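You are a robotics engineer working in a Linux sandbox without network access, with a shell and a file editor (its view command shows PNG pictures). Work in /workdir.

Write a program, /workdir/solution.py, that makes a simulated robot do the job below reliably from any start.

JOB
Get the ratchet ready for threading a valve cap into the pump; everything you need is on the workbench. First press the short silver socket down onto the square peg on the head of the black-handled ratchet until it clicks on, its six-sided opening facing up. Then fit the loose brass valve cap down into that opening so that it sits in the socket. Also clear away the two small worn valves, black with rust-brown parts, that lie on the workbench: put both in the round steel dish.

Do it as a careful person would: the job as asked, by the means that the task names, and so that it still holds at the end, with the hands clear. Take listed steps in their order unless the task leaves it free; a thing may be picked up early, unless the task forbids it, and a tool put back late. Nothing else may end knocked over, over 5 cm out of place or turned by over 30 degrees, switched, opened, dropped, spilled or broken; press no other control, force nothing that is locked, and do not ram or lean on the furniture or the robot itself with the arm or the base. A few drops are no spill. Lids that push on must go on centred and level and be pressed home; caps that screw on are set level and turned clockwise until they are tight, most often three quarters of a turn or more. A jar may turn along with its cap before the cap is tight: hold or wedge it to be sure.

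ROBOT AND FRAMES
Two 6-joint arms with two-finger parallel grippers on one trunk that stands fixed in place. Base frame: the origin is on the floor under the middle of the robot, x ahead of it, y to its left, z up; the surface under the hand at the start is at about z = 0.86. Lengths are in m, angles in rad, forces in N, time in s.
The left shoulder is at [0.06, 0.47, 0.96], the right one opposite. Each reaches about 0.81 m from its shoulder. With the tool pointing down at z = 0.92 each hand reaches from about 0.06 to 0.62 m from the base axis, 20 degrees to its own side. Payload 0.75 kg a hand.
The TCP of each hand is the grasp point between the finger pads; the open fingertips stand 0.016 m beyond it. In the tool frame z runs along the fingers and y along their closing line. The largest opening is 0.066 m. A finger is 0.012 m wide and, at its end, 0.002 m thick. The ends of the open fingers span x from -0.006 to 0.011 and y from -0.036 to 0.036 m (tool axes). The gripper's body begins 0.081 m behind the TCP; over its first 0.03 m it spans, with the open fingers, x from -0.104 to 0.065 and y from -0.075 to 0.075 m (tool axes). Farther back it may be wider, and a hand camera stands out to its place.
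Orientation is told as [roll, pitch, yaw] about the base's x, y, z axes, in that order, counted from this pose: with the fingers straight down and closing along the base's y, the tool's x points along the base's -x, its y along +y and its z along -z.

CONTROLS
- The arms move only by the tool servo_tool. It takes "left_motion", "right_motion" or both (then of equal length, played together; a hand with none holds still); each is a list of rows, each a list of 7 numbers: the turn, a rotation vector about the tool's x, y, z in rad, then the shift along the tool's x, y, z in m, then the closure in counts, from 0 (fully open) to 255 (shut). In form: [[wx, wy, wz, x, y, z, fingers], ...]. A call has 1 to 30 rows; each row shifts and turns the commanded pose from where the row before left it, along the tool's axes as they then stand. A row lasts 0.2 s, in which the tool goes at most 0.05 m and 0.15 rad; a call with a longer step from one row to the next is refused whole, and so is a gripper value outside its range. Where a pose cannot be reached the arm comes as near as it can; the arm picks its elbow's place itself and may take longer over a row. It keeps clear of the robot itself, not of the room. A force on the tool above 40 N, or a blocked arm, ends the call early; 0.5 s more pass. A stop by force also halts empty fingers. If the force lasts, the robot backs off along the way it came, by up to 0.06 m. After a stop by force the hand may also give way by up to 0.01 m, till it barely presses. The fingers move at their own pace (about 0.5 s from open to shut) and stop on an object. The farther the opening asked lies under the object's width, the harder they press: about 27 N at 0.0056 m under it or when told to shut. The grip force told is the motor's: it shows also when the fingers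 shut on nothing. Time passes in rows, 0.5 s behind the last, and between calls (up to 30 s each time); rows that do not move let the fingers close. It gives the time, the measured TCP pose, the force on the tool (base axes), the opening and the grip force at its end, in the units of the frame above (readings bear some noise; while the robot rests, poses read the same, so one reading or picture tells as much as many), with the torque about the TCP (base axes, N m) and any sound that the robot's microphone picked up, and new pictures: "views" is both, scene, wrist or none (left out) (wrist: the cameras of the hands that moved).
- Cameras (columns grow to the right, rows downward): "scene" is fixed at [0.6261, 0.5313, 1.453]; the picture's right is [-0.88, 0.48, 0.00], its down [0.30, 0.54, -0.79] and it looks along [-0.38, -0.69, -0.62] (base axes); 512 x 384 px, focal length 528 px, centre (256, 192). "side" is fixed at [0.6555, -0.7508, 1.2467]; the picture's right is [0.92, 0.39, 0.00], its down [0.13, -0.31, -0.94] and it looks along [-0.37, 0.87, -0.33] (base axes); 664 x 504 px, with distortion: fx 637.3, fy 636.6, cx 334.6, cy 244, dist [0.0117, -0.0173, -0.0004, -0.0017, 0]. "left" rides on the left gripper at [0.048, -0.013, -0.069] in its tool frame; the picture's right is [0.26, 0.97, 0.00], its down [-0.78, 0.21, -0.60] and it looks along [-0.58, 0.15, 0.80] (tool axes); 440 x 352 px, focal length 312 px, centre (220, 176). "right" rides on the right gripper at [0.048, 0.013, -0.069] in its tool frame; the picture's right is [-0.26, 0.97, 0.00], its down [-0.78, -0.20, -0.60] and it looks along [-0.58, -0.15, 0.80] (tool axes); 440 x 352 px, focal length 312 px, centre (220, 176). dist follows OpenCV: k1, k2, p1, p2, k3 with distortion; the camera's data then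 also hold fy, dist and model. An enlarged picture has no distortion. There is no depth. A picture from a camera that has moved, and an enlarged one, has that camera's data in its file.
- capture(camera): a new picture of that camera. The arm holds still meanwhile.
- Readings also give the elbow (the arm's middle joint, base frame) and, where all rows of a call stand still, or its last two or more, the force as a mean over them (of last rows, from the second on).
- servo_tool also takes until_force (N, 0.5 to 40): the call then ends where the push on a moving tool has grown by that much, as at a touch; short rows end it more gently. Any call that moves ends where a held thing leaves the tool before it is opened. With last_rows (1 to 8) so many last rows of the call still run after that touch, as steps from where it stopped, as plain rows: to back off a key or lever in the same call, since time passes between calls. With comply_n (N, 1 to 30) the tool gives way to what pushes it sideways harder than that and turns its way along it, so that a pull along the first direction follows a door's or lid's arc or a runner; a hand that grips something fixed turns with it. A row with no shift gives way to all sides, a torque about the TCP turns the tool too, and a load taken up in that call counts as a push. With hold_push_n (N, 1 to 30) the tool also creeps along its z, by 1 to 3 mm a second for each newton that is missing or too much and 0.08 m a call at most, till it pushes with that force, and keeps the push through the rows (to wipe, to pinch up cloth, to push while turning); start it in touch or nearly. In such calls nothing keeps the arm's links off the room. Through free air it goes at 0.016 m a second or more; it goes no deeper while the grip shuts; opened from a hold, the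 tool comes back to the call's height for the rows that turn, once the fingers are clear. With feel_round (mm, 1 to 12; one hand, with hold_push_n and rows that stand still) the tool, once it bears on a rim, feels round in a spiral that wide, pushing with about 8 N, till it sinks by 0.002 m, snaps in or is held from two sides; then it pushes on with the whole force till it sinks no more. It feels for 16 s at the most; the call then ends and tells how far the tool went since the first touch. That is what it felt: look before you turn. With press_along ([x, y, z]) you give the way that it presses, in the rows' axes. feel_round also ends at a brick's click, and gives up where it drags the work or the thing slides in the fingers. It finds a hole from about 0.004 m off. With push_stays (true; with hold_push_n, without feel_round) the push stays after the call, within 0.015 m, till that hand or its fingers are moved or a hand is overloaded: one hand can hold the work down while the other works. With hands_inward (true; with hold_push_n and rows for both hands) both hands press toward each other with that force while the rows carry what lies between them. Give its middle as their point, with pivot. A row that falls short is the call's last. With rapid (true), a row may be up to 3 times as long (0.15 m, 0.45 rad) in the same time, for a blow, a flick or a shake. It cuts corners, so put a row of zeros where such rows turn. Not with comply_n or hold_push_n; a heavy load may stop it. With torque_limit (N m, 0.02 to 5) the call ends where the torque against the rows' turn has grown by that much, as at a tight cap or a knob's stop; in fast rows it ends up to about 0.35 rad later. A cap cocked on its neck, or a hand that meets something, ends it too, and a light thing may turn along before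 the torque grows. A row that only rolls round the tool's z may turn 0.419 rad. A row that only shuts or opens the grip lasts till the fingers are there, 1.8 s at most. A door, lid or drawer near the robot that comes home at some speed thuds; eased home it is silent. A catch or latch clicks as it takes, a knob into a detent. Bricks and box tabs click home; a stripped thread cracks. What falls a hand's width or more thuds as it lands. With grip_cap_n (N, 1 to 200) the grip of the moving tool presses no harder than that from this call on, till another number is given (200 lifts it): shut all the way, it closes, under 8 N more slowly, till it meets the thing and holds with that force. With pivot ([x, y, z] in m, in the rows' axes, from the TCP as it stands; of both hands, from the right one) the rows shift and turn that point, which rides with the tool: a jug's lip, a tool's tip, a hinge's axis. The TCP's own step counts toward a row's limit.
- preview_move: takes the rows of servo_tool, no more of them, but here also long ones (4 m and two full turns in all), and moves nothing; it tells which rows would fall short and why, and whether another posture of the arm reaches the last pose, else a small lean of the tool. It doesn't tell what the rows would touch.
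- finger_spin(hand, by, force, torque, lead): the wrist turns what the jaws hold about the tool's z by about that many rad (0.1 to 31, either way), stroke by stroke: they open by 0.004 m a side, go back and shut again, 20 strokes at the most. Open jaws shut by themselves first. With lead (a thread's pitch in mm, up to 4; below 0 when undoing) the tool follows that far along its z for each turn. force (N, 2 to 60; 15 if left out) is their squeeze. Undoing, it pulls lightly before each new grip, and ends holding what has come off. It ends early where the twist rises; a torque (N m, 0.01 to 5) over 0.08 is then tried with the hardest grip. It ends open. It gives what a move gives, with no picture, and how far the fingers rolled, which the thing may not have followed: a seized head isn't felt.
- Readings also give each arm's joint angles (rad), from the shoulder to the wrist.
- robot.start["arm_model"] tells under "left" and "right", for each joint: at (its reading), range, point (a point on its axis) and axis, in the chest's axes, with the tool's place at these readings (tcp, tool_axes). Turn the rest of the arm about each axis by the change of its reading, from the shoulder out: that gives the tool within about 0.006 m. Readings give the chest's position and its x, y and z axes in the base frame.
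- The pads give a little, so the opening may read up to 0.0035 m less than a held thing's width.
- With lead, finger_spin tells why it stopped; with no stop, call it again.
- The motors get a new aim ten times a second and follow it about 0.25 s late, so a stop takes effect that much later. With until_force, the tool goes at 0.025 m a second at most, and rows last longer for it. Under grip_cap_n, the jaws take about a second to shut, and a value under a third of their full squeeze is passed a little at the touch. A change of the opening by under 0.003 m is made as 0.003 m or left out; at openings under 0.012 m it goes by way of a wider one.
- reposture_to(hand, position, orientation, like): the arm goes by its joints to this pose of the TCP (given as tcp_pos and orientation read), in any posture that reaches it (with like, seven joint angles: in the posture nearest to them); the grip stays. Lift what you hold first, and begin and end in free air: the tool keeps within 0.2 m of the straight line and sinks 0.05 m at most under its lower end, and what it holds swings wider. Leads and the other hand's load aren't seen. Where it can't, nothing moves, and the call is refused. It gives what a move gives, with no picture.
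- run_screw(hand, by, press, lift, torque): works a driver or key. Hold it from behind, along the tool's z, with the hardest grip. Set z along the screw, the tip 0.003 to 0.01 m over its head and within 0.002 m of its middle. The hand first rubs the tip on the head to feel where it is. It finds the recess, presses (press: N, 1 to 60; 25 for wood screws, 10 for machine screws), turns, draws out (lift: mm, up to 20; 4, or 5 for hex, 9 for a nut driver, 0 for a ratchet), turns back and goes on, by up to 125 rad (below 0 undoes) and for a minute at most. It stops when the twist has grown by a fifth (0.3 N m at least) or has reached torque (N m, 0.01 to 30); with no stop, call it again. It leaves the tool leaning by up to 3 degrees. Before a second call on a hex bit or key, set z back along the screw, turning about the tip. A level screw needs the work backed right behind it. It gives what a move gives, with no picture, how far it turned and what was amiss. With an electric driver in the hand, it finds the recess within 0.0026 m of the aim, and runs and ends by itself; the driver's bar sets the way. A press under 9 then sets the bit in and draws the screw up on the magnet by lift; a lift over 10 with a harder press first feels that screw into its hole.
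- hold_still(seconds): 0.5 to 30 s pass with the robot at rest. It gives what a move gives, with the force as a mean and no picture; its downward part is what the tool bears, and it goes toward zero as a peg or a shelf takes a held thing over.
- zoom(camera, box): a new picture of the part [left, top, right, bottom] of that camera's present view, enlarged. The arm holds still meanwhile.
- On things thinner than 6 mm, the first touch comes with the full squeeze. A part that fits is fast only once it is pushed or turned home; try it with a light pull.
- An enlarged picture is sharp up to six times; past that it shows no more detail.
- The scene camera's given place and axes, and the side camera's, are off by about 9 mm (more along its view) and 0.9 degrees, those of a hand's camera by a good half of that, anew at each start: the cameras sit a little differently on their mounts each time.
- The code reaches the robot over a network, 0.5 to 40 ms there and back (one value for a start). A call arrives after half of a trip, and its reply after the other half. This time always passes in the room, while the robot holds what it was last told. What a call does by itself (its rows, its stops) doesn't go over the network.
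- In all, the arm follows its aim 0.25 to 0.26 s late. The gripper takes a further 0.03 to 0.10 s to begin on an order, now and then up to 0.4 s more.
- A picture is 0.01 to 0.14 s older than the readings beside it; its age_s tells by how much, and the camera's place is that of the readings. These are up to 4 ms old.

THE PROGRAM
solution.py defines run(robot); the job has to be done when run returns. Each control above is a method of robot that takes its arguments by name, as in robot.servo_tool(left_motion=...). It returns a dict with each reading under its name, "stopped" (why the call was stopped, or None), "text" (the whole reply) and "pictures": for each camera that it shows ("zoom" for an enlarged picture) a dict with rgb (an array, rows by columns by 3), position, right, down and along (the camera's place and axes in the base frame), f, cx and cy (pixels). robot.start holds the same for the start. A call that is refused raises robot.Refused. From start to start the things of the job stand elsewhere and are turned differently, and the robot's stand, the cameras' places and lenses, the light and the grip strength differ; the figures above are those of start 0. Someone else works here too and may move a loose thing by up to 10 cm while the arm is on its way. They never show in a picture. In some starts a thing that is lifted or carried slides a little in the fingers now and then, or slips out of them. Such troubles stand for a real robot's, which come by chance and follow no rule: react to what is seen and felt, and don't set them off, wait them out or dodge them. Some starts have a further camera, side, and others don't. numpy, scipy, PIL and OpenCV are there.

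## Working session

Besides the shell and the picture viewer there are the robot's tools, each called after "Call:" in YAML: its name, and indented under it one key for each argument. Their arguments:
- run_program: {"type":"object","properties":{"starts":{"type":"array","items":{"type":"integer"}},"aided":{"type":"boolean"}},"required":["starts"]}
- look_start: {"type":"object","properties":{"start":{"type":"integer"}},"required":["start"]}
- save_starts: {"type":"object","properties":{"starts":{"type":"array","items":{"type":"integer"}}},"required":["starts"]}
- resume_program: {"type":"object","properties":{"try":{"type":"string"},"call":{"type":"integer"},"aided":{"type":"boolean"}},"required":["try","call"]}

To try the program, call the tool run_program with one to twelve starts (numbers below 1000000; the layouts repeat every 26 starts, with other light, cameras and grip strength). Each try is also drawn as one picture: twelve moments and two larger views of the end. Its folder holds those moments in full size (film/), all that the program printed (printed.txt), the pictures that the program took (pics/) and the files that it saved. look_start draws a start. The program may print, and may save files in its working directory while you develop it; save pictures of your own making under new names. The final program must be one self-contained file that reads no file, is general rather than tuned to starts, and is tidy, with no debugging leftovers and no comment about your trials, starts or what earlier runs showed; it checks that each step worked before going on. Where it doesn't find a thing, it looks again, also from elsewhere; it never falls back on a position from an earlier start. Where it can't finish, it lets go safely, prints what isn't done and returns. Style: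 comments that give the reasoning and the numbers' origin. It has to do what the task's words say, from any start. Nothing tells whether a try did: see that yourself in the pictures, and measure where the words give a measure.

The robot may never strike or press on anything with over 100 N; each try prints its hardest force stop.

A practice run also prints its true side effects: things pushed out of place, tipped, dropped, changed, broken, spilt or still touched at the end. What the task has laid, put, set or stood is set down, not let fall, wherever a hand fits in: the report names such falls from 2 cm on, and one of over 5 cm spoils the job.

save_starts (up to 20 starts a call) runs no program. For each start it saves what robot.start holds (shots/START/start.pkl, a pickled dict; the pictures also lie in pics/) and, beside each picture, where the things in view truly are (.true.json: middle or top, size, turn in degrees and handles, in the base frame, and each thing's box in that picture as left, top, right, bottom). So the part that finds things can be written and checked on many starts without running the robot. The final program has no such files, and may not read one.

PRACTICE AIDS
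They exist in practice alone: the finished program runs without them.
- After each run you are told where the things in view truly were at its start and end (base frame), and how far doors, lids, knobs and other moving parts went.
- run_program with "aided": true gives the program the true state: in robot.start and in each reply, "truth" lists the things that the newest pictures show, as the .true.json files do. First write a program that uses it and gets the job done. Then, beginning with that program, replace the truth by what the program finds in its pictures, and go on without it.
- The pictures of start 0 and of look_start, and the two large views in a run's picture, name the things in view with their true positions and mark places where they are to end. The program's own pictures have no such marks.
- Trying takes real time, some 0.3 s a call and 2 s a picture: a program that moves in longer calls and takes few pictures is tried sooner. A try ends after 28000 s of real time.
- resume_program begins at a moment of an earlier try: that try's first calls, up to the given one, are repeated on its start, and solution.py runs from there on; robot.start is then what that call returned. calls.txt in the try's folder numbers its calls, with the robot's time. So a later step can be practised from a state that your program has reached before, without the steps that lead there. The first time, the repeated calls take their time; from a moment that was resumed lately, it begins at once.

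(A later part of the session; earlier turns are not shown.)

```bash
cd /workdir && ls && wc -l p*.py && cat lg.sh && cat rs.py | head -60
```

```text
__pycache__
a.txt
b.txt
c.txt
d0_log.py
d1_aided.py
d2_dev.py
dev.sh
e1.py
e2.py
ed.py
final.sh
lay.py
lg.sh
log.txt
m.png
m2.png
m_cap.png
m_cap_h.png
m_hand0.png
m_scene0.png
m_scene1.png
m_socket.png
m_socket_h.png
m_valve.png
mk.sh
mounts.pkl
old
p0_head.py
p1_arm.py
p2_plan.py
p3_fit.py
p4_see.py
p5_bench.py
p6_job.py
pegv.pkl
pics
rs.py
runs
sh.py
shots
sockfits.pkl
sockv.pkl
solution.py
sp.py
start0
sv.py
t_a.py
t_cov.py
t_d.py
t_dial.py
t_dish.py
t_dish2.py
t_dish3.py
t_dish4.py
t_drive.py
t_e.py
t_eng.py
t_eng2.py
t_eng3.py
t_exp.py
t_f0.py
t_f1.py
t_far.py
t_fine.py
t_fine2.py
t_h.py
t_head.py
t_head2.py
t_id.py
t_lie.py
t_lie2.py
t_line.py
t_line2.py
t_line3.py
t_lk.py
t_lk2.py
t_load.py
t_load2.py
t_noise.py
t_p.py
t_p2.py
t_pg.py
t_plan.py
t_plan2.py
t_plan3.py
t_press.py
t_prof.py
t_r.py
t_rat.py
t_reach.py
t_rest.py
t_rim.py
t_s.py
t_sv.py
t_sv2.py
t_sweep.py
t_tone.py
t_tone2.py
t_tone3.py
t_tune.py
t_unwrap.py
t_v.py
t_v2.py
t_v3.py
t_v4.py
t_wheel.py
t_yaw.py
tools.py
vt.py
x_cap.py
x_drive.py
x_lift.py
x_press.py
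x_show.py
x_slack.py
x_twist.py
   67 p0_head.py
  239 p1_arm.py
  226 p2_plan.py
  230 p3_fit.py
  452 p4_see.py
  188 p5_bench.py
  425 p6_job.py
 1827 total
#!/bin/bash
# run from to
awk -v a=$2 -v b=$3 '$1>=a && $1<=b' runs/${1/_/_start}/log.txt | grep -vE "locate dish|calib" | sed -E 's/ +/ /g; s/off true/off/; s/\. / /g; s/\.\]/]/g' | cut -c1-${4:-170}
import sys,glob,re
for r in sorted(glob.glob(f'runs/{sys.argv[1]}_*'),key=lambda s:int(s.split('start')[1])):
    try: L=open(r+'/log.txt').read().split('\n')
    except FileNotFoundError: print(r,'no log');continue
    ev=[]
    for l in L:
        t=l[:5].strip()
        if 'SETBACK' in l: ev.append(t+':'+l.split('SETBACK')[1][:60].strip())
        elif ' thread ' in l: ev.append('T'+l.split()[2])
        elif ' seat ' in l: ev.append('S')
        elif ' store ' in l: ev.append('V')
        elif ' aside ' in l: ev.append('a')
        elif 'Error' in l or 'Traceback' in l: ev.append('CRASH '+l[:100])
        elif 'HEARD' in l and 'snap' not in l: ev.append('('+l.split('heard:')[1].strip()[:20]+')')
        elif ' END ' in l: ev.append(l.strip())
    print(r[5:],' '.join(ev))
```

```bash
cd /workdir && cat p6_job.py
```

```text
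# ---------------------------------------------------------------- handling parts

class Handler(Bench):
    """Takes parts up and sets them down."""

    SPOTS = np.array([[x, y, BENCH] for x in np.arange(0.31, 0.48, 0.02) for y in np.arange(-0.32, 0.33, 0.02)])

    def grasps(self, part):
        """The ways to take a part, the best first: a cap by its flats, and a lying part across or else end to end."""
        if 0.7 < part.tilt < 2.4:
            yaws = bearing(part.axis) + np.arange(4) * np.pi / 2
        else:
            yaws = part.yaw + np.arange(6) * np.pi / 3 if part.kind == "cap" else YAWS
        ways = []
        for hand, yaw, lean in product(self.hands, yaws, LEANS[LEANS > -0.2] if part.tilt < 0.7 else LEANS):
            axes = hand_axes(yaw, lean)
            tcp, breadth = part.hold(axes) - axes @ HOLD, part.breadth(axes)
            way = way_at(hand, tcp, axes, breadth + APPROACH, self.things(part))
            if way and hand.posture(tcp + run_in(axes), axes) is not None:
                blind = 30 * self.hidden(part.foot, tcp + run_in(axes), axes) + 4 * self.hidden(part.foot, tcp, axes)
                ways.append(replace(way, cost=way.cost + blind + 10 * (breadth != KINDS[part.kind].width)))
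        return sorted(ways, key=lambda way: way.cost)

    def fetch(self, find, goals, but=(), leans=(-1, 1)):
        """Take up the part that find gives, in a way that can bring it to one of its goals; return the hand.

        If there is no good way, because the part has fallen over or is too far off, it is first set down anew.
        """
        for detours in range(4):
            part = find()
            ways, direct, tried = self.grasps(part), None, set()
            for way in ways:
                # The goals come in several yaws, so that of the ways with one hand and lean only the best counts.
                lean = round(lean_of(way.axes), 2)
                beaten = direct and way.cost > direct.cost
                if leans[0] < lean < leans[1] and (way.hand, lean) not in tried and not beaten:
                    tried.add((way.hand, lean))
                    end = delivery(way.hand, part.seen_from(way.tcp, way.axes), goals(part), self.things(part, *but))
                    direct = cheapest([direct, end and replace(way, cost=way.cost + end.cost)])
            best = cheapest([direct, *(self.detour(part, ways, hand, detours) for hand in self.hands)])
            log('fetch', brief(part), 'direct', way_text(direct), 'best', way_text(best))  #D
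            if not best:
                raise Setback(f"the {part.kind} is out of reach")
            self.grasp(best, part)
            if best is direct:
                return best.hand
            self.set_aside(best.hand)
        raise Setback("a part cannot be brought into a good place")

    def detour(self, part, ways, hand, earlier):
        """The best of the ways for this hand to take a part that is then to be set aside, with the cost of both.

        With each earlier detour another one costs more, above all one that would leave the part lying once again.
        """
        def cost(way):
            ends = (part.turned(hand_axes(0, lean) @ way.axes.T) for lean in LEANS)
            return way.cost + (1 + earlier) * min(map(unrest, ends))

        way = min((way for way in ways if way.hand is hand), key=cost, default=None)
        end = way and self.refuge(hand, part.seen_from(way.tcp, way.axes), part.foot, self.things(part))
        return end and replace(way, cost=way.cost + end.cost + 6 + earlier * (10 + unrest(end.goal)))

    def grasp(self, way, part):
        """Come down along the fingers, looking and correcting on the way; shut; lift; see how the part is held."""
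        hand, tcp, axes, kind = way.hand, way.tcp, way.axes, part.kind
        back, breadth = run_in(axes), part.breadth(axes)

        def aim(radius):
            nonlocal part, tcp, axes
            seen = confirmed(hand.sight(part, radius))
            if kind == "cap" or part.tilt > 0.7:
                axes = turn(turn_vector(seen.axes @ part.axes.T)[2] * UP) @ axes
            before, part, tcp = tcp, seen, seen.hold(axes) - axes @ HOLD
            return np.linalg.norm(tcp - before)

        self.park(but=hand)
        hand.fingers(breadth + APPROACH)
        self.move(hand, tcp + back, axes)
        if aim(0.025) > 0.01:
            hand.follow([(tcp + back, axes)])
            aim(0.01)
        hand.follow([(tcp + share * back, axes) for share in (1, 0.7, 0.4, 0.1)])
        hand.place(tcp, axes, 0.0015, 2)
        if not self.hidden(part.foot, tcp, axes) and aim(0.006) > 0.0015:
            hand.place(tcp, axes, 0.0015, 2)
        hand.fingers(0)
        log('  opening', hand.opening)  #D
        if not -0.006 < hand.opening - breadth < 0.005:       # ribs and corners make a few millimetres
            hand.fingers(breadth + APPROACH)
            raise Setback(f"the fingers did not close on the {kind}")
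        hand.load = part
        if kind == "socket":
            self.socket = None
        if kind == "cap":
            self.cap = None
        hand.shift(0.012 * UP, 0.004)
        hand.measure_load()

    def set_down(self, way):
        """From above the goal, lower what the hand holds until it rests, and let go."""
        hand = way.hand
        hand.shift(way.tcp + HEIGHT_DOUBT * UP - hand.tcp, 0.012)
        hand.lower(way.tcp, way.axes, HEIGHT_DOUBT)
        log('  set down', mm(hand.tcp - way.tcp))  #D
        if hand.tcp[2] > way.tcp[2] + 0.02:     # from here it would be a fall
            hand.bumps.append((hand.tcp, hand.axes))
            raise Setback(f"something is in the way of setting the {hand.held.kind} down")
        hand.release()

    def refuge(self, hand, held, start, others):
        """The best way to put a held part on a free spot: upright if the wrist allows, and in reach of its goal."""
        gaps = np.min([thing.extent(self.SPOTS)[0] for thing in others], axis=0)
        free = [not self.in_dish(Thing("spot", spot)) for spot in self.SPOTS] & (gaps > 0.03)
        costs = ((0.06 - gaps).clip(0) / 0.015) ** 2 + (np.hypot(*(self.SPOTS - start)[:, :2].T) / 0.3) ** 2
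        target = (self.dish if held.kind == "valve" else self.ratchet).foot
        finishers = [other for other in self.hands if span(other.shoulder, target) < 0.6] or self.hands
        goals = []
        for lean in LEANS:
            part = held.turned(hand_axes(0, lean))
            # Standing a part up takes a steep lean, for which it has to be well within the arm's reach.
            takers, reach = (finishers, 0.54) if part.tilt < 0.7 else ([hand], 0.42)
            excess = np.min([np.hypot(*(self.SPOTS - taker.shoulder)[:, :2].T) for taker in takers], axis=0) - reach
            total = unrest(part) + costs + (excess.clip(0) / 0.03) ** 2
            goals += [(total[spot], part.turned(turn(yaw * UP)).resting(self.SPOTS[spot]))
                      for spot in np.flatnonzero(free)[np.argsort(total[free])[:40:2]] for yaw in YAWS[::2]]
        return delivery(hand, held, goals, others)

    def set_aside(self, hand):
        way = self.refuge(hand, hand.held, hand.tcp, self.things())
        if not way:
            raise Setback("there is no room to set a part down")
        log('aside', way_text(way), brief(way.goal))  #D
        self.move(hand, way.tcp + 0.02 * UP, way.axes)
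        hand.measure_load()
        goal = hand.load.resting(np.r_[way.goal.middle[:2], BENCH])
        self.set_down(Way(hand, *carrying(hand.held, goal), 0.0))
        self.leads.append(Thing(goal.kind, np.r_[goal.middle[:2], BENCH], score=1.1))

    def let_go(self):
        """After a setback, set down whatever a hand still holds."""
        for hand in self.hands:
            for tries_left in (2, 1, 0):
                try:
                    if hand.held:
                        hand.fingers(0)
                    if not hand.held or hand.opening < 0.004:
                        hand.held = None
                    elif hand.held.kind == "socket" and hand.clicked:       # it is fast on the ratchet
                        hand.release()
                    elif tries_left:
                        self.set_aside(hand)
                    else:
                        hand.lower(hand.tcp - (hand.load.hull()[:, 2].min() - BENCH) * UP, hand.axes, HEIGHT_DOUBT)
                        hand.release()
                except Setback as setback:
                    print(f"While letting go: {setback}.")

    def line_up(self, hand, target, pose):
        """Bring what the hand holds to a few millimetres over the peg or the socket; return that as it is seen there.

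        pose gives the TCP and axes for a height over the target. The load hides much of what is straight under it,
        so the target is measured from aside: first from afar, then from close by on either side. The error in the
        camera's turn misplaces it opposite ways in those two, so their mean is taken, and trimmed from above.
        """
        shape = HALF_HIDDEN[target.kind]
        top = KINDS["socket"].height if target.kind == "socket" else PEG_TOP - PEG_LENGTH / 2

        def vantage(offsets, radius):
            """The first of these offsets (aside, back, up) from which the most of the target shows, and its pose."""
            outlook, choices = hand.outlook(), []
            for aside, back, height in offsets:
                tcp, axes = pose(target, height)
                across = heading(bearing(axes[:, 1]))
                tcp = tcp + aside * across + back * np.cross(UP, across)
                ring = target.at(top) + (0.013 + radius / 2) * heading(YAWS)
                shown = outlook.shows(outlook.pixels((ring - tcp) @ axes)).mean()
                if hand.posture(tcp, axes) is not None:
                    choices.append((shown - 6 * np.linalg.norm([aside, back, height]), tcp, axes))
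            return max(choices, key=lambda choice: choice[0], default=None)

        def sight(offsets, radius, travel):
            choice = vantage(offsets, radius)
            if not choice:
                return None
            _, tcp, axes = choice
            log('    vantage', mm(tcp - pose(target, 0)[0]), round(choice[0], 2))  #D
            if travel:
                self.move(hand, tcp, axes)
            else:
                hand.shift(tcp - hand.tcp, 0.015)
            hand.measure_load()
            seen = hand.sight(target, radius, radius > 0.02, shape)
            NOW['sightings'].append(seen)  #D
            return seen if seen.score > SURE[seen.kind] else None

        NOW['sightings'] = []  #D
        backs = np.arange(-0.04, 0.031, 0.005)
        seen = (sight(product([0.045, 0.06, 0.075], backs, [0.025]), 0.03, True)
                or sight(product([-0.045, -0.06, -0.075], backs, [0.025]), 0.03, True))
        if not seen:
            raise Setback(f"the {target.kind} is not where it was")
        target = seen
        left, right = (sight(product(side * np.arange(0.02, 0.046, 0.005), backs, [0.012]), 0.01, False) or seen
                       for side in (1, -1))
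        halfway = turn(turn_vector(right.axes @ left.axes.T) / 2)
        target = replace(left, foot=(left.foot + right.foot) / 2).turned(halfway)
        NOW['sightings'].append(target)  #D
        hand.follow([pose(target, 0.012)])
        hand.measure_load()
        if not hand.held.score:
            raise Setback(f"the {hand.held.kind} cannot be made out between the fingers")
        view = hand.close_up(target, 0.003)
        seen = search(view, shape, [target], 0.006, TRIM, view.axes[2])
        show('trim', view, seen, target, shape)  #D
        target = seen if seen.score > SURE[seen.kind] else target
        hand.place(*pose(target, 0.005))
        return target


# ---------------------------------------------------------------- the job

class Job(Handler):
    ATTEMPTS = 10

    def __init__(self, robot):
        super().__init__(robot)
        self.keys = []      # the flats to try as lying over a side of the socket's square hole, as angles from its x
        self.valves_taken = 0

    def persist(self, task):
        """Work at a task, with a fresh look round after each setback; tell whether it is done."""
        for attempt in range(self.ATTEMPTS):
            try:
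                if attempt or not self.surveys:
                    self.survey()
                task()
                return True
            except Setback as setback:
                print(f"Looking again: {setback}.")
                log('SETBACK', setback)  #D
                self.let_go()
        return False

    def prepare_ratchet(self):
        for _ in range(6):
            stage = self.examine_ratchet()
            if stage == "bare" or not any(hand.clicked for hand in self.hands):
                self.mount_socket()
            elif stage != "cap in":
                self.seat_cap()
            else:
                return
        raise Setback("the ratchet is still not ready")

    def clear_valves(self):
        for _ in range(4):
            self.examine_dish()
            if min(len(self.stored), self.valves_taken) >= 2:       # a reflection in the dish must not pass for one
                return
            self.store_valve()
        raise Setback("the valves are still not both in the dish")

    def find_socket(self):
        """The socket, with its key read if it stands: only two of its six flats line up with its square hole."""
        socket, view = (self.socket, None) if self.socket else self.find("socket")
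        eyes, votes = ([view.eye], engraving_votes(view, socket)) if view else ([], np.zeros(6))
        while socket.tilt < 0.7 and votes.max() < 8 and len(eyes) < 3:
            hand = self.inspect(socket.foot, eyes)
            socket = confirmed(hand.sight(socket, 0.03))
            eyes.append(hand.view.eye)
            votes += engraving_votes(hand.view, socket)
        log('  votes', votes.round(1))  #D
        ranking = (np.argsort(-np.maximum(votes[:3], votes[3:])) + 0.5) * np.pi / 3
        self.keys = ranking[[0, 0, 0] if votes.max() > 3 else [0, 1, 2, 0]]
        self.socket = self.socket and socket
        return socket

    def mount_socket(self):
        """Take the socket, from the bench or from where it sits loose on the peg, and press it on until it clicks."""
        self.peg = self.peg or Thing("peg", self.ratchet.foot)

        def goals(socket, rank=0):
            yaws = np.arange(4) * np.pi / 2 - self.keys[rank] if socket.tilt < 0.7 else []
            return [(0, Thing("socket", self.peg.at(PEG_TOP), self.peg.axes @ turn(yaw * UP))) for yaw in yaws]

        # The hand leans a further 20 degrees for the fitting, which the wrist allows only from a modest lean.
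        hand = self.fetch(self.find_socket, goals, [self.ratchet], leans=(0.14, 0.42))
        for rank in range(len(self.keys)):
            way = delivery(hand, hand.held, goals(hand.load, rank), self.things(self.ratchet))
            if not way or not -0.05 < lean_of(way.axes) < 0.55:
                raise Setback("the socket has turned too far in the fingers")
            log('thread', rank, way_text(way))  #D
            hand.clicked = False
            if self.thread_socket(hand, self.keys[rank], way.goal.yaw):
                self.press_socket(hand)
                return
            hand.ease()
            hand.shift((self.peg.at(PEG_TOP + 0.01)[2] - hand.load.foot[2]) * UP, 0.003)
            hand.measure_load()
        raise Setback("the socket does not go onto the peg")

    def thread_socket(self, hand, key, yaw):
        """Work the socket's hole onto the peg; tell whether it has gone in.

        The fit is too close to be aimed at. So the socket is tilted toward the robot and slid outward along the
        peg's diagonal, until the peg's near corner catches in the hole's, which centres it; then it is righted.
        """
        tilt, stroke = 0.35, 0.0055
        outward = nearest(self.peg.yaw + np.pi / 4, bearing(self.peg.foot - hand.shoulder), np.pi / 2)

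        def pose(peg, height, along=-stroke, share=1.0):
            diagonal = nearest(np.pi / 4, outward - peg.yaw, np.pi / 2)
            tilted = turn(-share * tilt * heading(diagonal + np.pi / 2))
            keyed = turn(nearest(-key, yaw - peg.yaw, np.pi / 2) * UP)
            foot = peg.at(PEG_TOP) + height * UP + along * heading(peg.yaw + diagonal)
            return carrying(hand.held, Thing("socket", foot, peg.axes @ tilted @ keyed))

        self.peg = peg = self.line_up(hand, self.peg, pose)
        self.ratchet = replace(self.ratchet, foot=np.r_[peg.foot[:2], BENCH])
        trace('hover', hand, peg, PEG_TOP, outward)  #D
        # The socket touches 1 mm down. It should slide with hardly any push, or it would drag the ratchet along.
        if hand.lower(*pose(peg, -0.002), step=0.0018):
            peg = replace(peg, foot=peg.foot + (hand.load.foot[2] + 0.001 - peg.at(PEG_TOP)[2]) * UP)
            log('     early touch')  #D
        trace('touch', hand, peg, PEG_TOP, outward)  #D
        for part in np.arange(-3, 5).reshape(2, 4) / 4:
            hand.follow([pose(peg, -0.002, along) for along in stroke * part])
        trace('slid', hand, peg, PEG_TOP, outward)  #D
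        for part in np.arange(11, -1, -1).reshape(4, 3) / 12:
            hand.follow([pose(peg, -0.008 + 0.004 * share, stroke, share) for share in part])
        hand.measure_load()
        trace('righted', hand, peg, PEG_TOP, outward)  #D
        # The righting aims 8 mm down, at the catch. On top of the peg, the socket may seem up to 4 mm down.
        return hand.clicked or hand.load.foot[2] < peg.at(PEG_TOP - 0.0045)[2]

    def press_socket(self, hand):
        """Press the threaded socket until it clicks. The catch takes about 15 N.

        A sideways push, or a clockwise twist against the ratchet's pawl, makes the socket bind on the peg. Twisting it
        the free way under the push loosens it, and so does letting go: each further try begins with a new hold.
        """
        self.socket = replace(hand.load, foot=np.r_[hand.load.foot[:2], self.peg.at(SEAT)[2]])
        for again, most in enumerate((22, 28, 28, 28)):
            if again:
                hand.shift(self.socket.hold(hand.axes) + 0.002 * UP - hand.axes @ HOLD - hand.tcp, 0.005)
                hand.fingers(0)
                hand.load = self.socket
            hand.press(most)
            for _ in range(3):
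                if not hand.clicked:
                    hand.twist(0.06)
            hand.release()
            if hand.clicked:
                return

    def seat_cap(self):
        """Take the cap, from the bench or from where it has caught on the socket, and lower it into the socket."""
        rim = KINDS["socket"].height

        def goals(cap):
            yaws = np.arange(6) * np.pi / 3 if cap.tilt < 0.7 else []
            return [(0, Thing("cap", self.socket.at(rim), self.socket.axes @ turn(yaw * UP))) for yaw in yaws]

        def pose(socket, height):
            axes = socket.axes @ turn(nearest(0, way.goal.yaw - socket.yaw, np.pi / 3) * UP)
            return carrying(hand.held, Thing("cap", socket.at(rim) + height * UP, axes))

        hand = self.fetch(lambda: self.cap or self.find("cap")[0], goals, [self.ratchet, self.socket])
        for _ in range(3):
            way = delivery(hand, hand.held, goals(hand.load), self.things(self.ratchet, self.socket))
            if not way or not -0.2 < lean_of(way.axes) < 0.85:
                raise Setback("the cap has turned too far in the fingers")
            log('seat', way_text(way))  #D
            self.socket = self.line_up(hand, self.socket, pose)
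            trace('hover', hand, self.socket, rim, 0)  #D
            hand.lower(*pose(self.socket, -SOCKET_DEPTH), 0.002)
            trace('down', hand, self.socket, rim, 0)  #D
            # The cap's shoulder would catch on the rim at 7 mm; past 10 mm it is in.
            if hand.load.foot[2] < self.socket.at(rim - 0.01)[2]:
                self.cap = hand.load
                hand.release()
                return
            hand.ease()
            hand.shift(0.018 * UP, 0.004)
            hand.measure_load()
        raise Setback("the cap does not go into the socket")

    def store_valve(self):
        """Carry a valve over the dish, measure the dish anew with the hand that holds it, and set it down there."""
        def goals(valve):
            # Spots 25 mm from the middle leave room for the fingers, both toward the wall and toward the other valve.
            spots = np.r_[self.dish.foot[:2], BENCH + DISH_FLOOR] + 0.025 * heading(np.arange(6) * np.pi / 3)
            spots = [spot for spot in spots if all(span(spot, other.foot) > 0.02 for other in self.stored)]
            return [(sum((0.02 / span(spot, other.foot)) ** 2 * 10 for other in self.stored),
                     valve.turned(turn(yaw * UP)).resting(spot)) for spot in spots for yaw in YAWS[::2]]

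        def hover():
            way = delivery(hand, hand.held, goals(hand.load), self.things())
            if not way:
                raise Setback("the dish is out of reach")
            log('store', way_text(way), brief(way.goal))  #D
            self.move(hand, way.tcp + (DISH_HEIGHT - DISH_FLOOR) * UP, way.axes)    # the valve is level with the rim
            return way

        hand = self.fetch(lambda: self.find("valve")[0], goals)
        self.valves_taken += 1
        hover()
        error = (confirmed(locate(hand.look(), self.dish, 0.025, shape=DISH_CLOSE)).foot - self.dish.foot) * [1, 1, 0]
        self.dish, *self.stored = (thing.moved(np.eye(3), error) for thing in (self.dish, *self.stored))
        self.set_down(hover())


def run(robot):
    job = Job(robot)
    ready = job.persist(job.prepare_ratchet)
    cleared = job.persist(job.clear_valves)
    ready = ready and job.persist(job.prepare_ratchet)      # the hands have worked close by: see that all still holds
    job.persist(job.park)
    if not ready:
        print("Not done: " + ("the cap is not in the socket." if any(hand.clicked for hand in job.hands)
                              else "the socket is not on the ratchet, and so the cap is not in it."))
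    if not cleared:
        print(f"Not done: only {len(job.stored)} of the two valves seen in the dish.")
    if ready and cleared:
        print("Done: the socket has clicked on, the cap sits in it, and both valves are in the dish.")
```

```bash
cd /workdir && cat p0_head.py p1_arm.py p2_plan.py
```

```text
"""Press the socket onto the ratchet, seat the valve cap in it, put the two worn valves in the dish.

Lengths are in m and angles in rad; places are in the base frame unless a name says otherwise.
"""
from dataclasses import dataclass, field, replace
from functools import cached_property, lru_cache, partial
from itertools import product

import cv2
import numpy as np

UP = np.array([0.0, 0.0, 1.0])
# From the job sheet:
BENCH = 0.86                                # the height of the bench top
FINGERS_DOWN = np.diag([-1.0, 1.0, -1.0])   # the tool's axes at orientation [0, 0, 0]
FULL_OPENING = 0.066
FINGERTIP = 0.016                           # the fingertips' place along the tool's z
HOLD = np.array([0.0, 0.0, 0.010])          # the middle of the fingers' hold, in the tool frame


class Setback(Exception):
    """A step did not come off; the job looks again and goes on from what it sees."""


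def turn(vector):
    """The rotation matrix of a rotation vector."""
    return cv2.Rodrigues(np.asarray(vector, float))[0]


def turn_vector(matrix):
    """The rotation vector of a rotation matrix."""
    sine = np.array([matrix[2, 1] - matrix[1, 2], matrix[0, 2] - matrix[2, 0], matrix[1, 0] - matrix[0, 1]]) / 2
    size, cosine = np.linalg.norm(sine), (np.trace(matrix) - 1) / 2
    if cosine < -0.99:          # near a half turn the sine no longer gives the axis
        return cv2.Rodrigues(matrix)[0].ravel()
    return sine * np.arctan2(size, cosine) / max(size, 1e-12)


def hand_axes(yaw, lean):
    """Tool axes with the camera looking toward yaw and the fingers leaning that way from the vertical."""
    return turn([0, 0, yaw]) @ turn([0, -lean, 0]) @ FINGERS_DOWN


def heading(yaw):
    """The level unit vector of a yaw, or those of several."""
    return np.stack([np.cos(yaw), np.sin(yaw), np.zeros_like(yaw)], -1)


def bearing(vector):
    """The yaw of a vector."""
    return np.arctan2(vector[1], vector[0])


def nearest(angle, reference, period):
    """Of the angles that equal this one up to the period, the one nearest to the reference."""
    return reference + (angle - reference + period / 2) % period - period / 2


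def angle_between(a, b):
    return float(np.arccos(np.clip(a @ b, -1, 1)))


def span(a, b):
    """The distance between two places, seen from above."""
    return float(np.hypot(a[0] - b[0], a[1] - b[1]))


# ---------------------------------------------------------------- arms

class Arm:
    """One arm, moved so that its soft joints end where they are wanted.

    Each joint stops short of its command, by an amount that depends on the way it last moved (friction) and on
    its load. The commands therefore carry an offset for each joint; the offsets are learned as the arm works.
    """

    JOINTS = [0, 1, 3, 4, 5, 6]                         # the third of the seven readings is a fixed joint
    SIDE = np.array([1, 1, 1, 1, -1, 1.0])              # the way each joint makes a fine approach
    RUN_UP = np.array([5, 10, 12, 8, 22, 8]) * 1e-3     # a little more than each joint's slack
    WRIST_TO_TCP = 0.2
    REACH = 0.6                                         # of the wrist; upper arm and forearm make 0.606 together

    def __init__(self, robot, name):
        self.robot, self.name = robot, name
        self.mirror = -1 if name == "left" else 1       # the sense of the first and last joint
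        model = robot.start["arm_model"][name]
        chest, axes = np.array(robot.start["chest position"]), np.array(robot.start["chest axes"])
        self.home = np.array(model["at"])[self.JOINTS]
        self.ranges = np.array(model["range"])[self.JOINTS]
        self.pivots = np.array(model["point"])[self.JOINTS] @ axes + chest
        self.hinges = np.array(model["axis"])[self.JOINTS] @ axes
        self.hinges /= np.linalg.norm(self.hinges, axis=1)[:, None]
        self.home_tcp = np.array(model["tcp"]) @ axes + chest
        self.home_axes = turn(turn_vector((np.array(model["tool_axes"]) @ axes).T))
        self.shoulder = self.pivots[1]
        self.lag = np.array([3, 9, 8, 4, -7, 2]) * 1e-3  # command less reading after a move toward SIDE
        self.closure = 0.0
        self.at_rest = True
        self.clicked = False                            # set when the microphone hears something snap home
        self.bumps = []                                 # the poses at which a force has stopped it
        self.read(robot.start)
        self.command = self.tcp, self.axes
        self.restart_path()

    def call(self, control, **arguments):
        """Use one of the robot's controls, with an ear to the microphone."""
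        try:
            reply = control(**arguments)
        except self.robot.Refused as refusal:
            raise Setback(f"the robot refused a call ({refusal})") from refusal
        self.clicked |= "snap" in reply["text"]
        return reply

    def read(self, reply):
        self.force = np.array(reply[self.name + "_contact_force"])
        self.tcp = np.array(reply[self.name + "_tcp_pos"])
        roll, pitch, yaw = reply[self.name + "_orientation"]
        self.axes = turn([0, 0, yaw]) @ turn([0, pitch, 0]) @ turn([roll, 0, 0]) @ FINGERS_DOWN
        self.opening = reply[self.name + "_opening"]
        self.q = self.inverse(self.tcp, self.axes, np.array(reply[self.name + "_joint angles"])[self.JOINTS])

    def forward(self, q):
        """The TCP, the tool's axes and the Jacobian at these joint angles."""
        rotation, shift, hinges, pivots = np.eye(3), np.zeros(3), [], []
        for hinge, pivot, angle in zip(self.hinges, self.pivots, q - self.home):
            hinges.append(rotation @ hinge)
            pivots.append(rotation @ pivot + shift)
            rotation = rotation @ turn(hinge * angle)
            shift = pivots[-1] - rotation @ pivot
        tcp, hinges = rotation @ self.home_tcp + shift, np.array(hinges)
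        return tcp, rotation @ self.home_axes, np.vstack([np.cross(hinges, tcp - np.array(pivots)).T, hinges.T])

    def inverse(self, tcp, axes, q):
        """The joint angles for a pose, by damped Newton steps from q."""
        for _ in range(30):
            at, turned, jacobian = self.forward(q)
            error = np.r_[tcp - at, turn_vector(axes @ turned.T)]
            if np.abs(error).max() < 1e-6:
                break
            step = np.linalg.solve(jacobian.T @ jacobian + 1e-6 * np.eye(6), jacobian.T @ error)
            q = q + step * min(1, 0.3 / np.abs(step).max())
            q[2] = max(q[2], 0.3)       # the elbow is straight at 0.2; past that it would flip
        return q

    def stretch(self, tcp, axes):
        """How far the wrist is from the shoulder at this pose."""
        return np.linalg.norm(tcp - self.WRIST_TO_TCP * axes[:, 2] - self.shoulder)

    def joints_toward(self, tcp, axes, q):
        """The joint angles for a pose near q. One that would straighten the arm is first drawn back, level."""
        arm = tcp - self.WRIST_TO_TCP * axes[:, 2] - self.shoulder
        excess = np.hypot(*arm[:2]) - np.sqrt(self.REACH ** 2 - arm[2] ** 2)
        return self.inverse(tcp - max(0.0, excess) * heading(bearing(arm)), axes, q)

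    def posture(self, tcp, axes):
        """The elbow-up joint angles for a pose, or None if it is near a joint's end or a straight wrist."""
        if not 0.22 < self.stretch(tcp, axes) < self.REACH:
            return None
        out = bearing(tcp - self.WRIST_TO_TCP * axes[:, 2] - self.shoulder)
        roll = out - nearest(bearing(axes[:, 1]) - np.pi / 2, out, 2 * np.pi)
        q = self.inverse(tcp, axes, np.array([self.mirror * out, 0.3, 1.1, 0, 1.0, self.mirror * roll]))
        inside = np.all(q > self.ranges[:, 0] + 0.08) and np.all(q < self.ranges[:, 1] - 0.08)
        reached = np.linalg.norm(self.forward(q)[0] - tcp) < 1e-4
        return q if inside and reached and q[4] > 0.25 and abs(q[3]) < 1.6 else None

    def back_lag(self, q):
        """The offsets after a move against SIDE: friction reverses, and at the shoulder it grows with the reach."""
        tcp, axes, _ = self.forward(q)
        reach = span(tcp - self.WRIST_TO_TCP * axes[:, 2], self.shoulder)
        return self.lag - self.SIDE * np.array([7, 8 + 70 * reach, 15, 7, 14, 7]) * 1e-3

    def restart_path(self):
        """Let the next path begin where the arm is, without whatever push it has on."""
        self.wanted = self.q
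        ends = self.lag, self.back_lag(self.q)
        self.offset = np.clip(self.commanded_joints() - self.q, np.minimum(*ends), np.maximum(*ends))

    def commanded_joints(self):
        return self.inverse(*self.command, self.q)

    def play(self, aims):
        """Command these joint angles one after the other, as rows within the limits of a row and of a call."""
        rows, poses = [], []
        tcp, axes = self.command
        for aim in aims:
            to_tcp, to_axes, _ = self.forward(aim)
            shift, spin = to_tcp - tcp, turn_vector(axes.T @ to_axes)
            parts = 1 + int(max(np.linalg.norm(shift) / 0.048, np.linalg.norm(spin) / 0.145))
            for _ in range(parts):
                rows.append([*(spin / parts).tolist(), *(axes.T @ shift / parts).tolist(), self.closure])
                tcp, axes = tcp + shift / parts, axes @ turn(spin / parts)
                poses.append((tcp, axes))
        for first in range(0, len(rows), 30):
            self.send(rows[first:first + 30])
            self.command = poses[first:first + 30][-1]

    def send(self, rows):
        reply = self.call(self.robot.servo_tool, **{self.name + "_motion": rows})
        self.read(reply)
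        self.at_rest = False
        if reply["stopped"]:
            self.command = self.tcp, self.axes          # a stop makes the measured pose the commanded one
            self.restart_path()
            if "left the tool" not in reply["stopped"]:
                self.bumps.append(self.command)
            raise Setback(reply["stopped"])

    def aims_along(self, postures):
        """The commands that take the joints through these postures; a joint that reverses takes up its slack first."""
        aims = []
        for q in postures:
            way = (q - self.wanted) * self.SIDE
            offset = np.where(way > 0.0007, self.lag, np.where(way < -0.0007, self.back_lag(q), self.offset))
            if np.abs(offset - self.offset).max() > 0.004:
                aims.append(self.wanted + offset)
            self.wanted, self.offset = q, offset
            aims.append(q + offset)
        return aims

    def postures_along(self, poses):
        postures = [self.wanted]
        for tcp, axes in poses:
            postures.append(self.joints_toward(tcp, axes, postures[-1]))
        return postures[1:]

    def follow(self, poses):
        """Go through these closely spaced poses, to a millimetre or two."""
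        self.play(self.aims_along(self.postures_along(poses)))

    def shift(self, vector, step=0.02):
        """Go straight by this vector from where the tool is, at one step a row."""
        self.restart_path()
        parts = int(np.ceil(np.linalg.norm(vector) / step))
        self.follow([(self.tcp + np.array(vector) * (k + 1) / parts, self.axes) for k in range(parts)])

    def route(self, tcp, axes, step, bow):
        """The poses on the way to this one, along a line whose middle is bowed out by the given vector.

        The tool turns on it as it would with all joints moving evenly, which keeps the wrist off its ends.
        """
        goal = self.posture(tcp, axes)
        if goal is None:
            raise Setback("a pose is out of reach")
        parts = 1 + int(max(np.linalg.norm(tcp - self.tcp) / step, np.abs(goal - self.q).max() / 0.12))
        return [(self.tcp + part * (tcp - self.tcp) + np.sin(np.pi * part) * bow,
                 self.forward(self.q + part * (goal - self.q))[1])
                for part in np.arange(1, parts + 1) / parts]

    def travel(self, route, height):
        """Go up to the height, along the route but no lower than that, and down to its end."""
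        if self.tcp[2] < height - 0.004:
            self.shift((height - self.tcp[2]) * UP)
        self.restart_path()
        self.follow([(np.r_[tcp[:2], max(tcp[2], height)], axes) for tcp, axes in route])
        if route[-1][0][2] < height - 0.002:
            self.shift(route[-1][0] - self.tcp)

    def place(self, tcp, axes, tolerance=0.001, tries=3):
        """Settle on a nearby pose: every joint comes up to it from its SIDE, where its lag is repeatable."""
        for _ in range(tries):
            q = self.joints_toward(tcp, axes, self.q)
            self.restart_path()
            back = self.aims_along([q - self.SIDE * self.RUN_UP])[-1]
            self.play([back, back, q + self.lag - self.SIDE * self.RUN_UP / 2, q + self.lag])
            self.lag += 0.7 * (self.commanded_joints() - self.q - self.lag)
            if np.linalg.norm((self.tcp - tcp) * [1, 1, 0.5]) < tolerance:
                break
        self.wanted, self.offset = q, self.commanded_joints() - q      # a path from here reverses no joint needlessly

    def lower(self, tcp, axes, beyond=0.0, step=0.004):
        """Go straight down to the pose and so far beyond it, unless the tool is held back; tell whether it was."""
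        start = self.forward(self.wanted)[0][2] - tcp[2]
        for height in np.linspace(start, -beyond, 2 + int(max(0.0, start + beyond) / step))[1:]:
            self.follow([(tcp + (height + part * step) * UP, axes) for part in (0.4, 0)])
            if self.tcp[2] - tcp[2] > height + 0.003:       # in free air it keeps within 2 mm
                return True
        return False

    def press(self, most):
        """Push straight down, a few newtons more each time, until it snaps, gives by 12 mm or the force is reached.

        Each joint is commanded on by the torque that a downward force puts on it, so the push has no sideways part.
        """
        lowest = self.tcp[2] - 0.012
        for _ in range(11):
            if self.clicked or self.force[2] > most or self.tcp[2] < lowest:
                break
            self.play([self.commanded_joints() - 0.015 * self.forward(self.q)[2][2]])
            log('    press', mm(self.tcp), self.force, self.clicked)  #D

    def twist(self, angle):
        """Turn the tool about the vertical through the fingers' hold, keeping whatever push the arm has on."""
        step = np.linalg.solve(self.forward(self.q)[2], np.r_[np.cross(UP, -self.axes @ HOLD), UP])
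        self.play([self.commanded_joints() + step * angle * part / 3 for part in (1, 2, 3)])
        log('    twist', mm(self.tcp), self.force, self.clicked)  #D

    def ease(self):
        """Take off whatever push the arm has on."""
        self.restart_path()
        self.follow([(self.tcp, self.axes)])

    def fingers(self, opening):
        self.closure = float(np.clip(255 * (1 - opening / FULL_OPENING), 0, 255))
        self.send([[0, 0, 0, 0, 0, 0, self.closure]])


# ---------------------------------------------------------------- things and room for the hand

@dataclass
class Kind:
    profile: list       # radius and height of the corners of its outline from the side, from the foot up
    width: float        # between the fingers
    grip: float         # how far from its foot the middle of the fingers' hold belongs
    period: float       # the turn about its axis after which it looks the same
    lying: tuple        # the tilts from the vertical at which it can rest on its side
    glint: float        # how high over the bench its brightest part is

    @property
    def height(self):
        return self.profile[-1][1]


# Sizes as measured in the hand cameras' pictures. The cap is held by its hexagon alone, which stays above the socket.
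KINDS = {
    "socket": Kind([(0.012, 0), (0.015, 0.012), (0.015, 0.032)], 0.030, 0.022, np.pi / 3, (1.13, 1.57), 0.027),
    "cap": Kind([(0.0063, 0), (0.0099, 0.007), (0.012, 0.016), (0.012, 0.025)],
                0.022, 0.0235, np.pi / 3, (1.36,), 0.015),
    "valve": Kind([(0.0077, 0), (0.0077, 0.0145), (0.0048, 0.018)], 0.014, 0.012, np.pi / 2, (1.65,), 0.008),
}
DISH_RADIUS, DISH_HEIGHT, DISH_FLOOR = 0.075, 0.042, 0.014
WHEEL_RADIUS, HUB_RADIUS = 0.102, 0.069
PEG_TOP, PEG_LENGTH = 0.0325, 0.0105    # the peg's top is measured from the bench
RATCHET_LENGTH = 0.225                  # from the peg to the end of the handle
SOCKET_DEPTH = 0.0175                   # of its six-sided opening
SEAT = PEG_TOP - PEG_LENGTH             # the height of the socket's foot when it is on
APPROACH, RELEASE = 0.024, 0.016        # how much wider than a part the fingers open to come round it and to leave it
HEIGHT_DOUBT = 0.012                    # how far the bench may seem to lie off its true height


@dataclass(eq=False)
class Thing:
    """A thing's pose. Its z runs from its foot to its top; its x points to a corner, or along the ratchet's handle.

    The foot is the middle of its lower end: for ratchet and peg the bench under the peg, for the washer a wheel's hub.
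    """
    kind: str
    foot: np.ndarray
    axes: np.ndarray = field(default_factory=lambda: np.eye(3))
    score: float = 0.0      # how well the picture agrees with it, from 0 to 1

    @property
    def axis(self):
        return self.axes[:, 2]

    @property
    def yaw(self):
        return bearing(self.axes[:, 0])

    @property
    def tilt(self):
        return angle_between(self.axis, UP)

    @property
    def middle(self):
        return self.at(KINDS[self.kind].height / 2) if self.kind in KINDS else self.at(SEAT)

    def at(self, height):
        return self.foot + height * self.axis

    def moved(self, rotation, shift):
        return replace(self, foot=rotation @ self.foot + shift, axes=rotation @ self.axes)

    def seen_from(self, tcp, axes):
        """The thing in the frame of a tool at this pose."""
        return self.moved(axes.T, -axes.T @ tcp)

    def turned(self, rotation):
        return replace(self, axes=rotation @ self.axes)

    def hull(self):
        ring = heading(np.arange(12) * np.pi / 6)
        return np.vstack([radius * ring + z * UP for radius, z in KINDS[self.kind].profile]) @ self.axes.T + self.foot

    def resting(self, place):
        """The thing as it is turned, with its middle over the place and its lowest point at that height."""
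        return self.moved(np.eye(3), place - np.r_[self.middle[:2], self.hull()[:, 2].min()])

    def breadth(self, axes=np.eye(3)):
        """Its size between fingers with these axes, which take it across or from end to end."""
        return KINDS[self.kind].height if abs(self.axis @ axes[:, 1]) > 0.7 else KINDS[self.kind].width

    def hold(self, axes):
        """Where such fingers take it: upside down, by the end that is up. The fingertips stay off the bench."""
        kind = KINDS[self.kind]
        across = self.at(kind.grip if self.tilt < 2.3 else kind.height / 3)
        point = self.middle if self.breadth(axes) == kind.height else across
        return np.r_[point[:2], max(point[2], self.hull()[:, 2].min() + 0.011)]

    def extent(self, points):
        """How far each point is from the thing as seen from above, and the height of the thing's top."""
        if self.kind == "washer":
            # Its tyre begins 10 mm before the hub and its frame 35 mm behind. The hub's y is known only to 15 mm.
            before, beside = self.foot[0] - points[:, 0], np.abs(points[:, 1] - self.foot[1]) - WHEEL_RADIUS - 0.015
            return np.minimum(np.maximum(before - 0.01, beside), before + 0.035), np.inf
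        if self.kind == "dish":
            rim = np.hypot(*(points - self.foot)[:, :2].T) - DISH_RADIUS
            return np.maximum(rim, -rim - 0.012), BENCH + DISH_HEIGHT
        if self.kind == "ratchet":
            spine, radius, top = RATCHET_LENGTH * heading(self.yaw), 0.016, BENCH + PEG_TOP
        else:
            kind = KINDS[self.kind]
            spine, radius, top = kind.height * self.axis, max(kind.profile)[0], self.hull()[:, 2].max()
        flat, spine = (points - self.foot)[:, :2], spine[:2]
        along = np.clip(flat @ spine / (spine @ spine + 1e-12), 0, 1)
        return np.hypot(*(flat - along[:, None] * spine).T) - radius, top


def likeliest(things):
    return max(things, key=lambda thing: thing.score, default=None)


def lattice(xs, ys, zs):
    """Points about a centimetre apart through a box."""
    ticks = [np.linspace(low, high, 2 + int((high - low) / 0.014)) for low, high in (xs, ys, zs)]
    return np.stack(np.meshgrid(*ticks), -1).reshape(-1, 3)


# The job sheet gives the body's outline; the pictures show it to be a cross of the fingers' rail and two mounts.
HAND_BODY = np.vstack([lattice((-0.03, 0.03), (-0.075, 0.075), (-0.115, -0.081)),
                       lattice((-0.104, -0.03), (-0.037, 0.037), (-0.125, -0.081)),
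                       lattice((0.03, 0.065), (-0.035, 0.035), (-0.115, -0.065)),
                       list(product((-0.035, 0.035), (-0.035, 0.035), (-0.16, -0.23)))])      # the wrist


def finger_point(opening, side, back, edge, outer=False):
    """A point in the tool frame, so far back from a fingertip, on the finger's edge toward (1) or off (-1) the camera.

    A finger is a wedge; its slopes were measured in the pictures.
    """
    thickness = 0.0017 + 0.34 * back if outer else 0.0
    return np.array([edge * (0.005 + back * (0.2 if edge > 0 else 0.35)),
                     side * (opening / 2 + 0.0967 * back + thickness), FINGERTIP - back])


@lru_cache
def finger_points(opening, side, length):
    return np.array([finger_point(opening, side, back, edge, outer)
                     for back in np.linspace(0, length, 8) for edge in (-1, 1) for outer in (False, True)])


def hand_points(opening):
    """Points that outline the hand, in the tool frame."""
    return np.vstack([HAND_BODY, finger_points(opening, -1, 0.07), finger_points(opening, 1, 0.07)])


def crowding(tcp, axes, opening, others):
    """The cost of the hand's coming close to other things or the bench at this pose."""
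    points = hand_points(opening) @ axes.T + tcp
    gaps = [points[:len(HAND_BODY), 2].min() - BENCH]
    for thing in others:
        aside, top = thing.extent(points)
        gaps.append(np.maximum(aside, points[:, 2] - top).min())
    # A gap of 15 mm covers the errors of the looks and of the arm; a narrower one costs ever more.
    return sum((max(0.0, 0.015 - gap) / 0.006) ** 2 for gap in gaps)


@dataclass
class Way:
    """A pose for a hand, and how awkward it is."""
    hand: "Hand"
    tcp: np.ndarray
    axes: np.ndarray
    cost: float
    goal: Thing = None      # where that brings what the hand holds


def way_at(hand, tcp, axes, opening, others):
    """The pose with its cost, or None if it or the approach from above is out of reach."""
    twist = nearest(bearing(axes[:, 1]) - np.pi / 2 - bearing(tcp - hand.shoulder), 0, 2 * np.pi)
    stretch = hand.stretch(np.r_[tcp[:2], max(tcp[2], BENCH + 0.08)], axes)
    q = hand.posture(tcp, axes) if abs(twist) < 2.6 and stretch < 0.585 else None
    if q is None:
        return None
    # Best are a slight lean, a hand in line with its arm, and an elbow and a wrist that are not nearly straight.
    # Near full stretch the joints' friction reads as a force on the tool, enough to stop a move.
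    strains = [(lean_of(axes) - 0.26) / 0.5, twist, max(0.0, stretch - 0.55) / 0.017, max(0.0, 0.45 - q[4]) / 0.15]
    bumps = sum(span(tcp, at) < 0.08 and np.linalg.norm(turn_vector(axes @ turned.T)) < 0.5
                for at, turned in hand.bumps)
    return Way(hand, tcp, axes, np.square(strains).sum() + crowding(tcp, axes, opening, others) + 40 * bumps)


def cheapest(ways):
    return min(filter(None, ways), key=lambda way: way.cost, default=None)


def lean_of(axes):
    """The lean of hand_axes that these tool axes have."""
    return np.arctan2(-axes[2, 0], -axes[2, 2])


YAWS = np.radians(np.arange(-180, 180, 15))
LEANS = np.radians([-39, -34, -28, -20, -10, 5, 15, 22, 30, 38, 43, 48])    # beyond these the gripper meets the bench


def run_in(axes):
    """From a grasp to where its approach begins: back along the fingers, and above any loose part."""
    return 0.04 * axes[:, 2] / axes[2, 2]


def carrying(held, goal):
    """The TCP and axes at which a thing, given in the tool frame, has the pose of the goal."""
    axes = goal.axes @ held.axes.T
    return goal.foot - axes @ held.foot, axes


def delivery(hand, held, goals, others):
    """The best way to bring a held thing to one of the goals, each given with its own cost, or None."""
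    best = None
    for cost, goal in sorted(goals, key=lambda entry: entry[0]):
        if best and cost >= best.cost:
            break
        way = way_at(hand, *carrying(held, goal), held.breadth() + RELEASE, others)
        best = cheapest([best, way and replace(way, cost=way.cost + cost, goal=goal)])
    return best


def unrest(part):
    """The cost of letting go of a part turned like this: it should come to rest upright, and without much of a fall."""
    rests = [(0.0, 0), *((tilt, 10) for tilt in KINDS[part.kind].lying), (np.pi, 25)]
    return min(cost + ((part.tilt - tilt) / 0.1) ** 2 for tilt, cost in rests)
```

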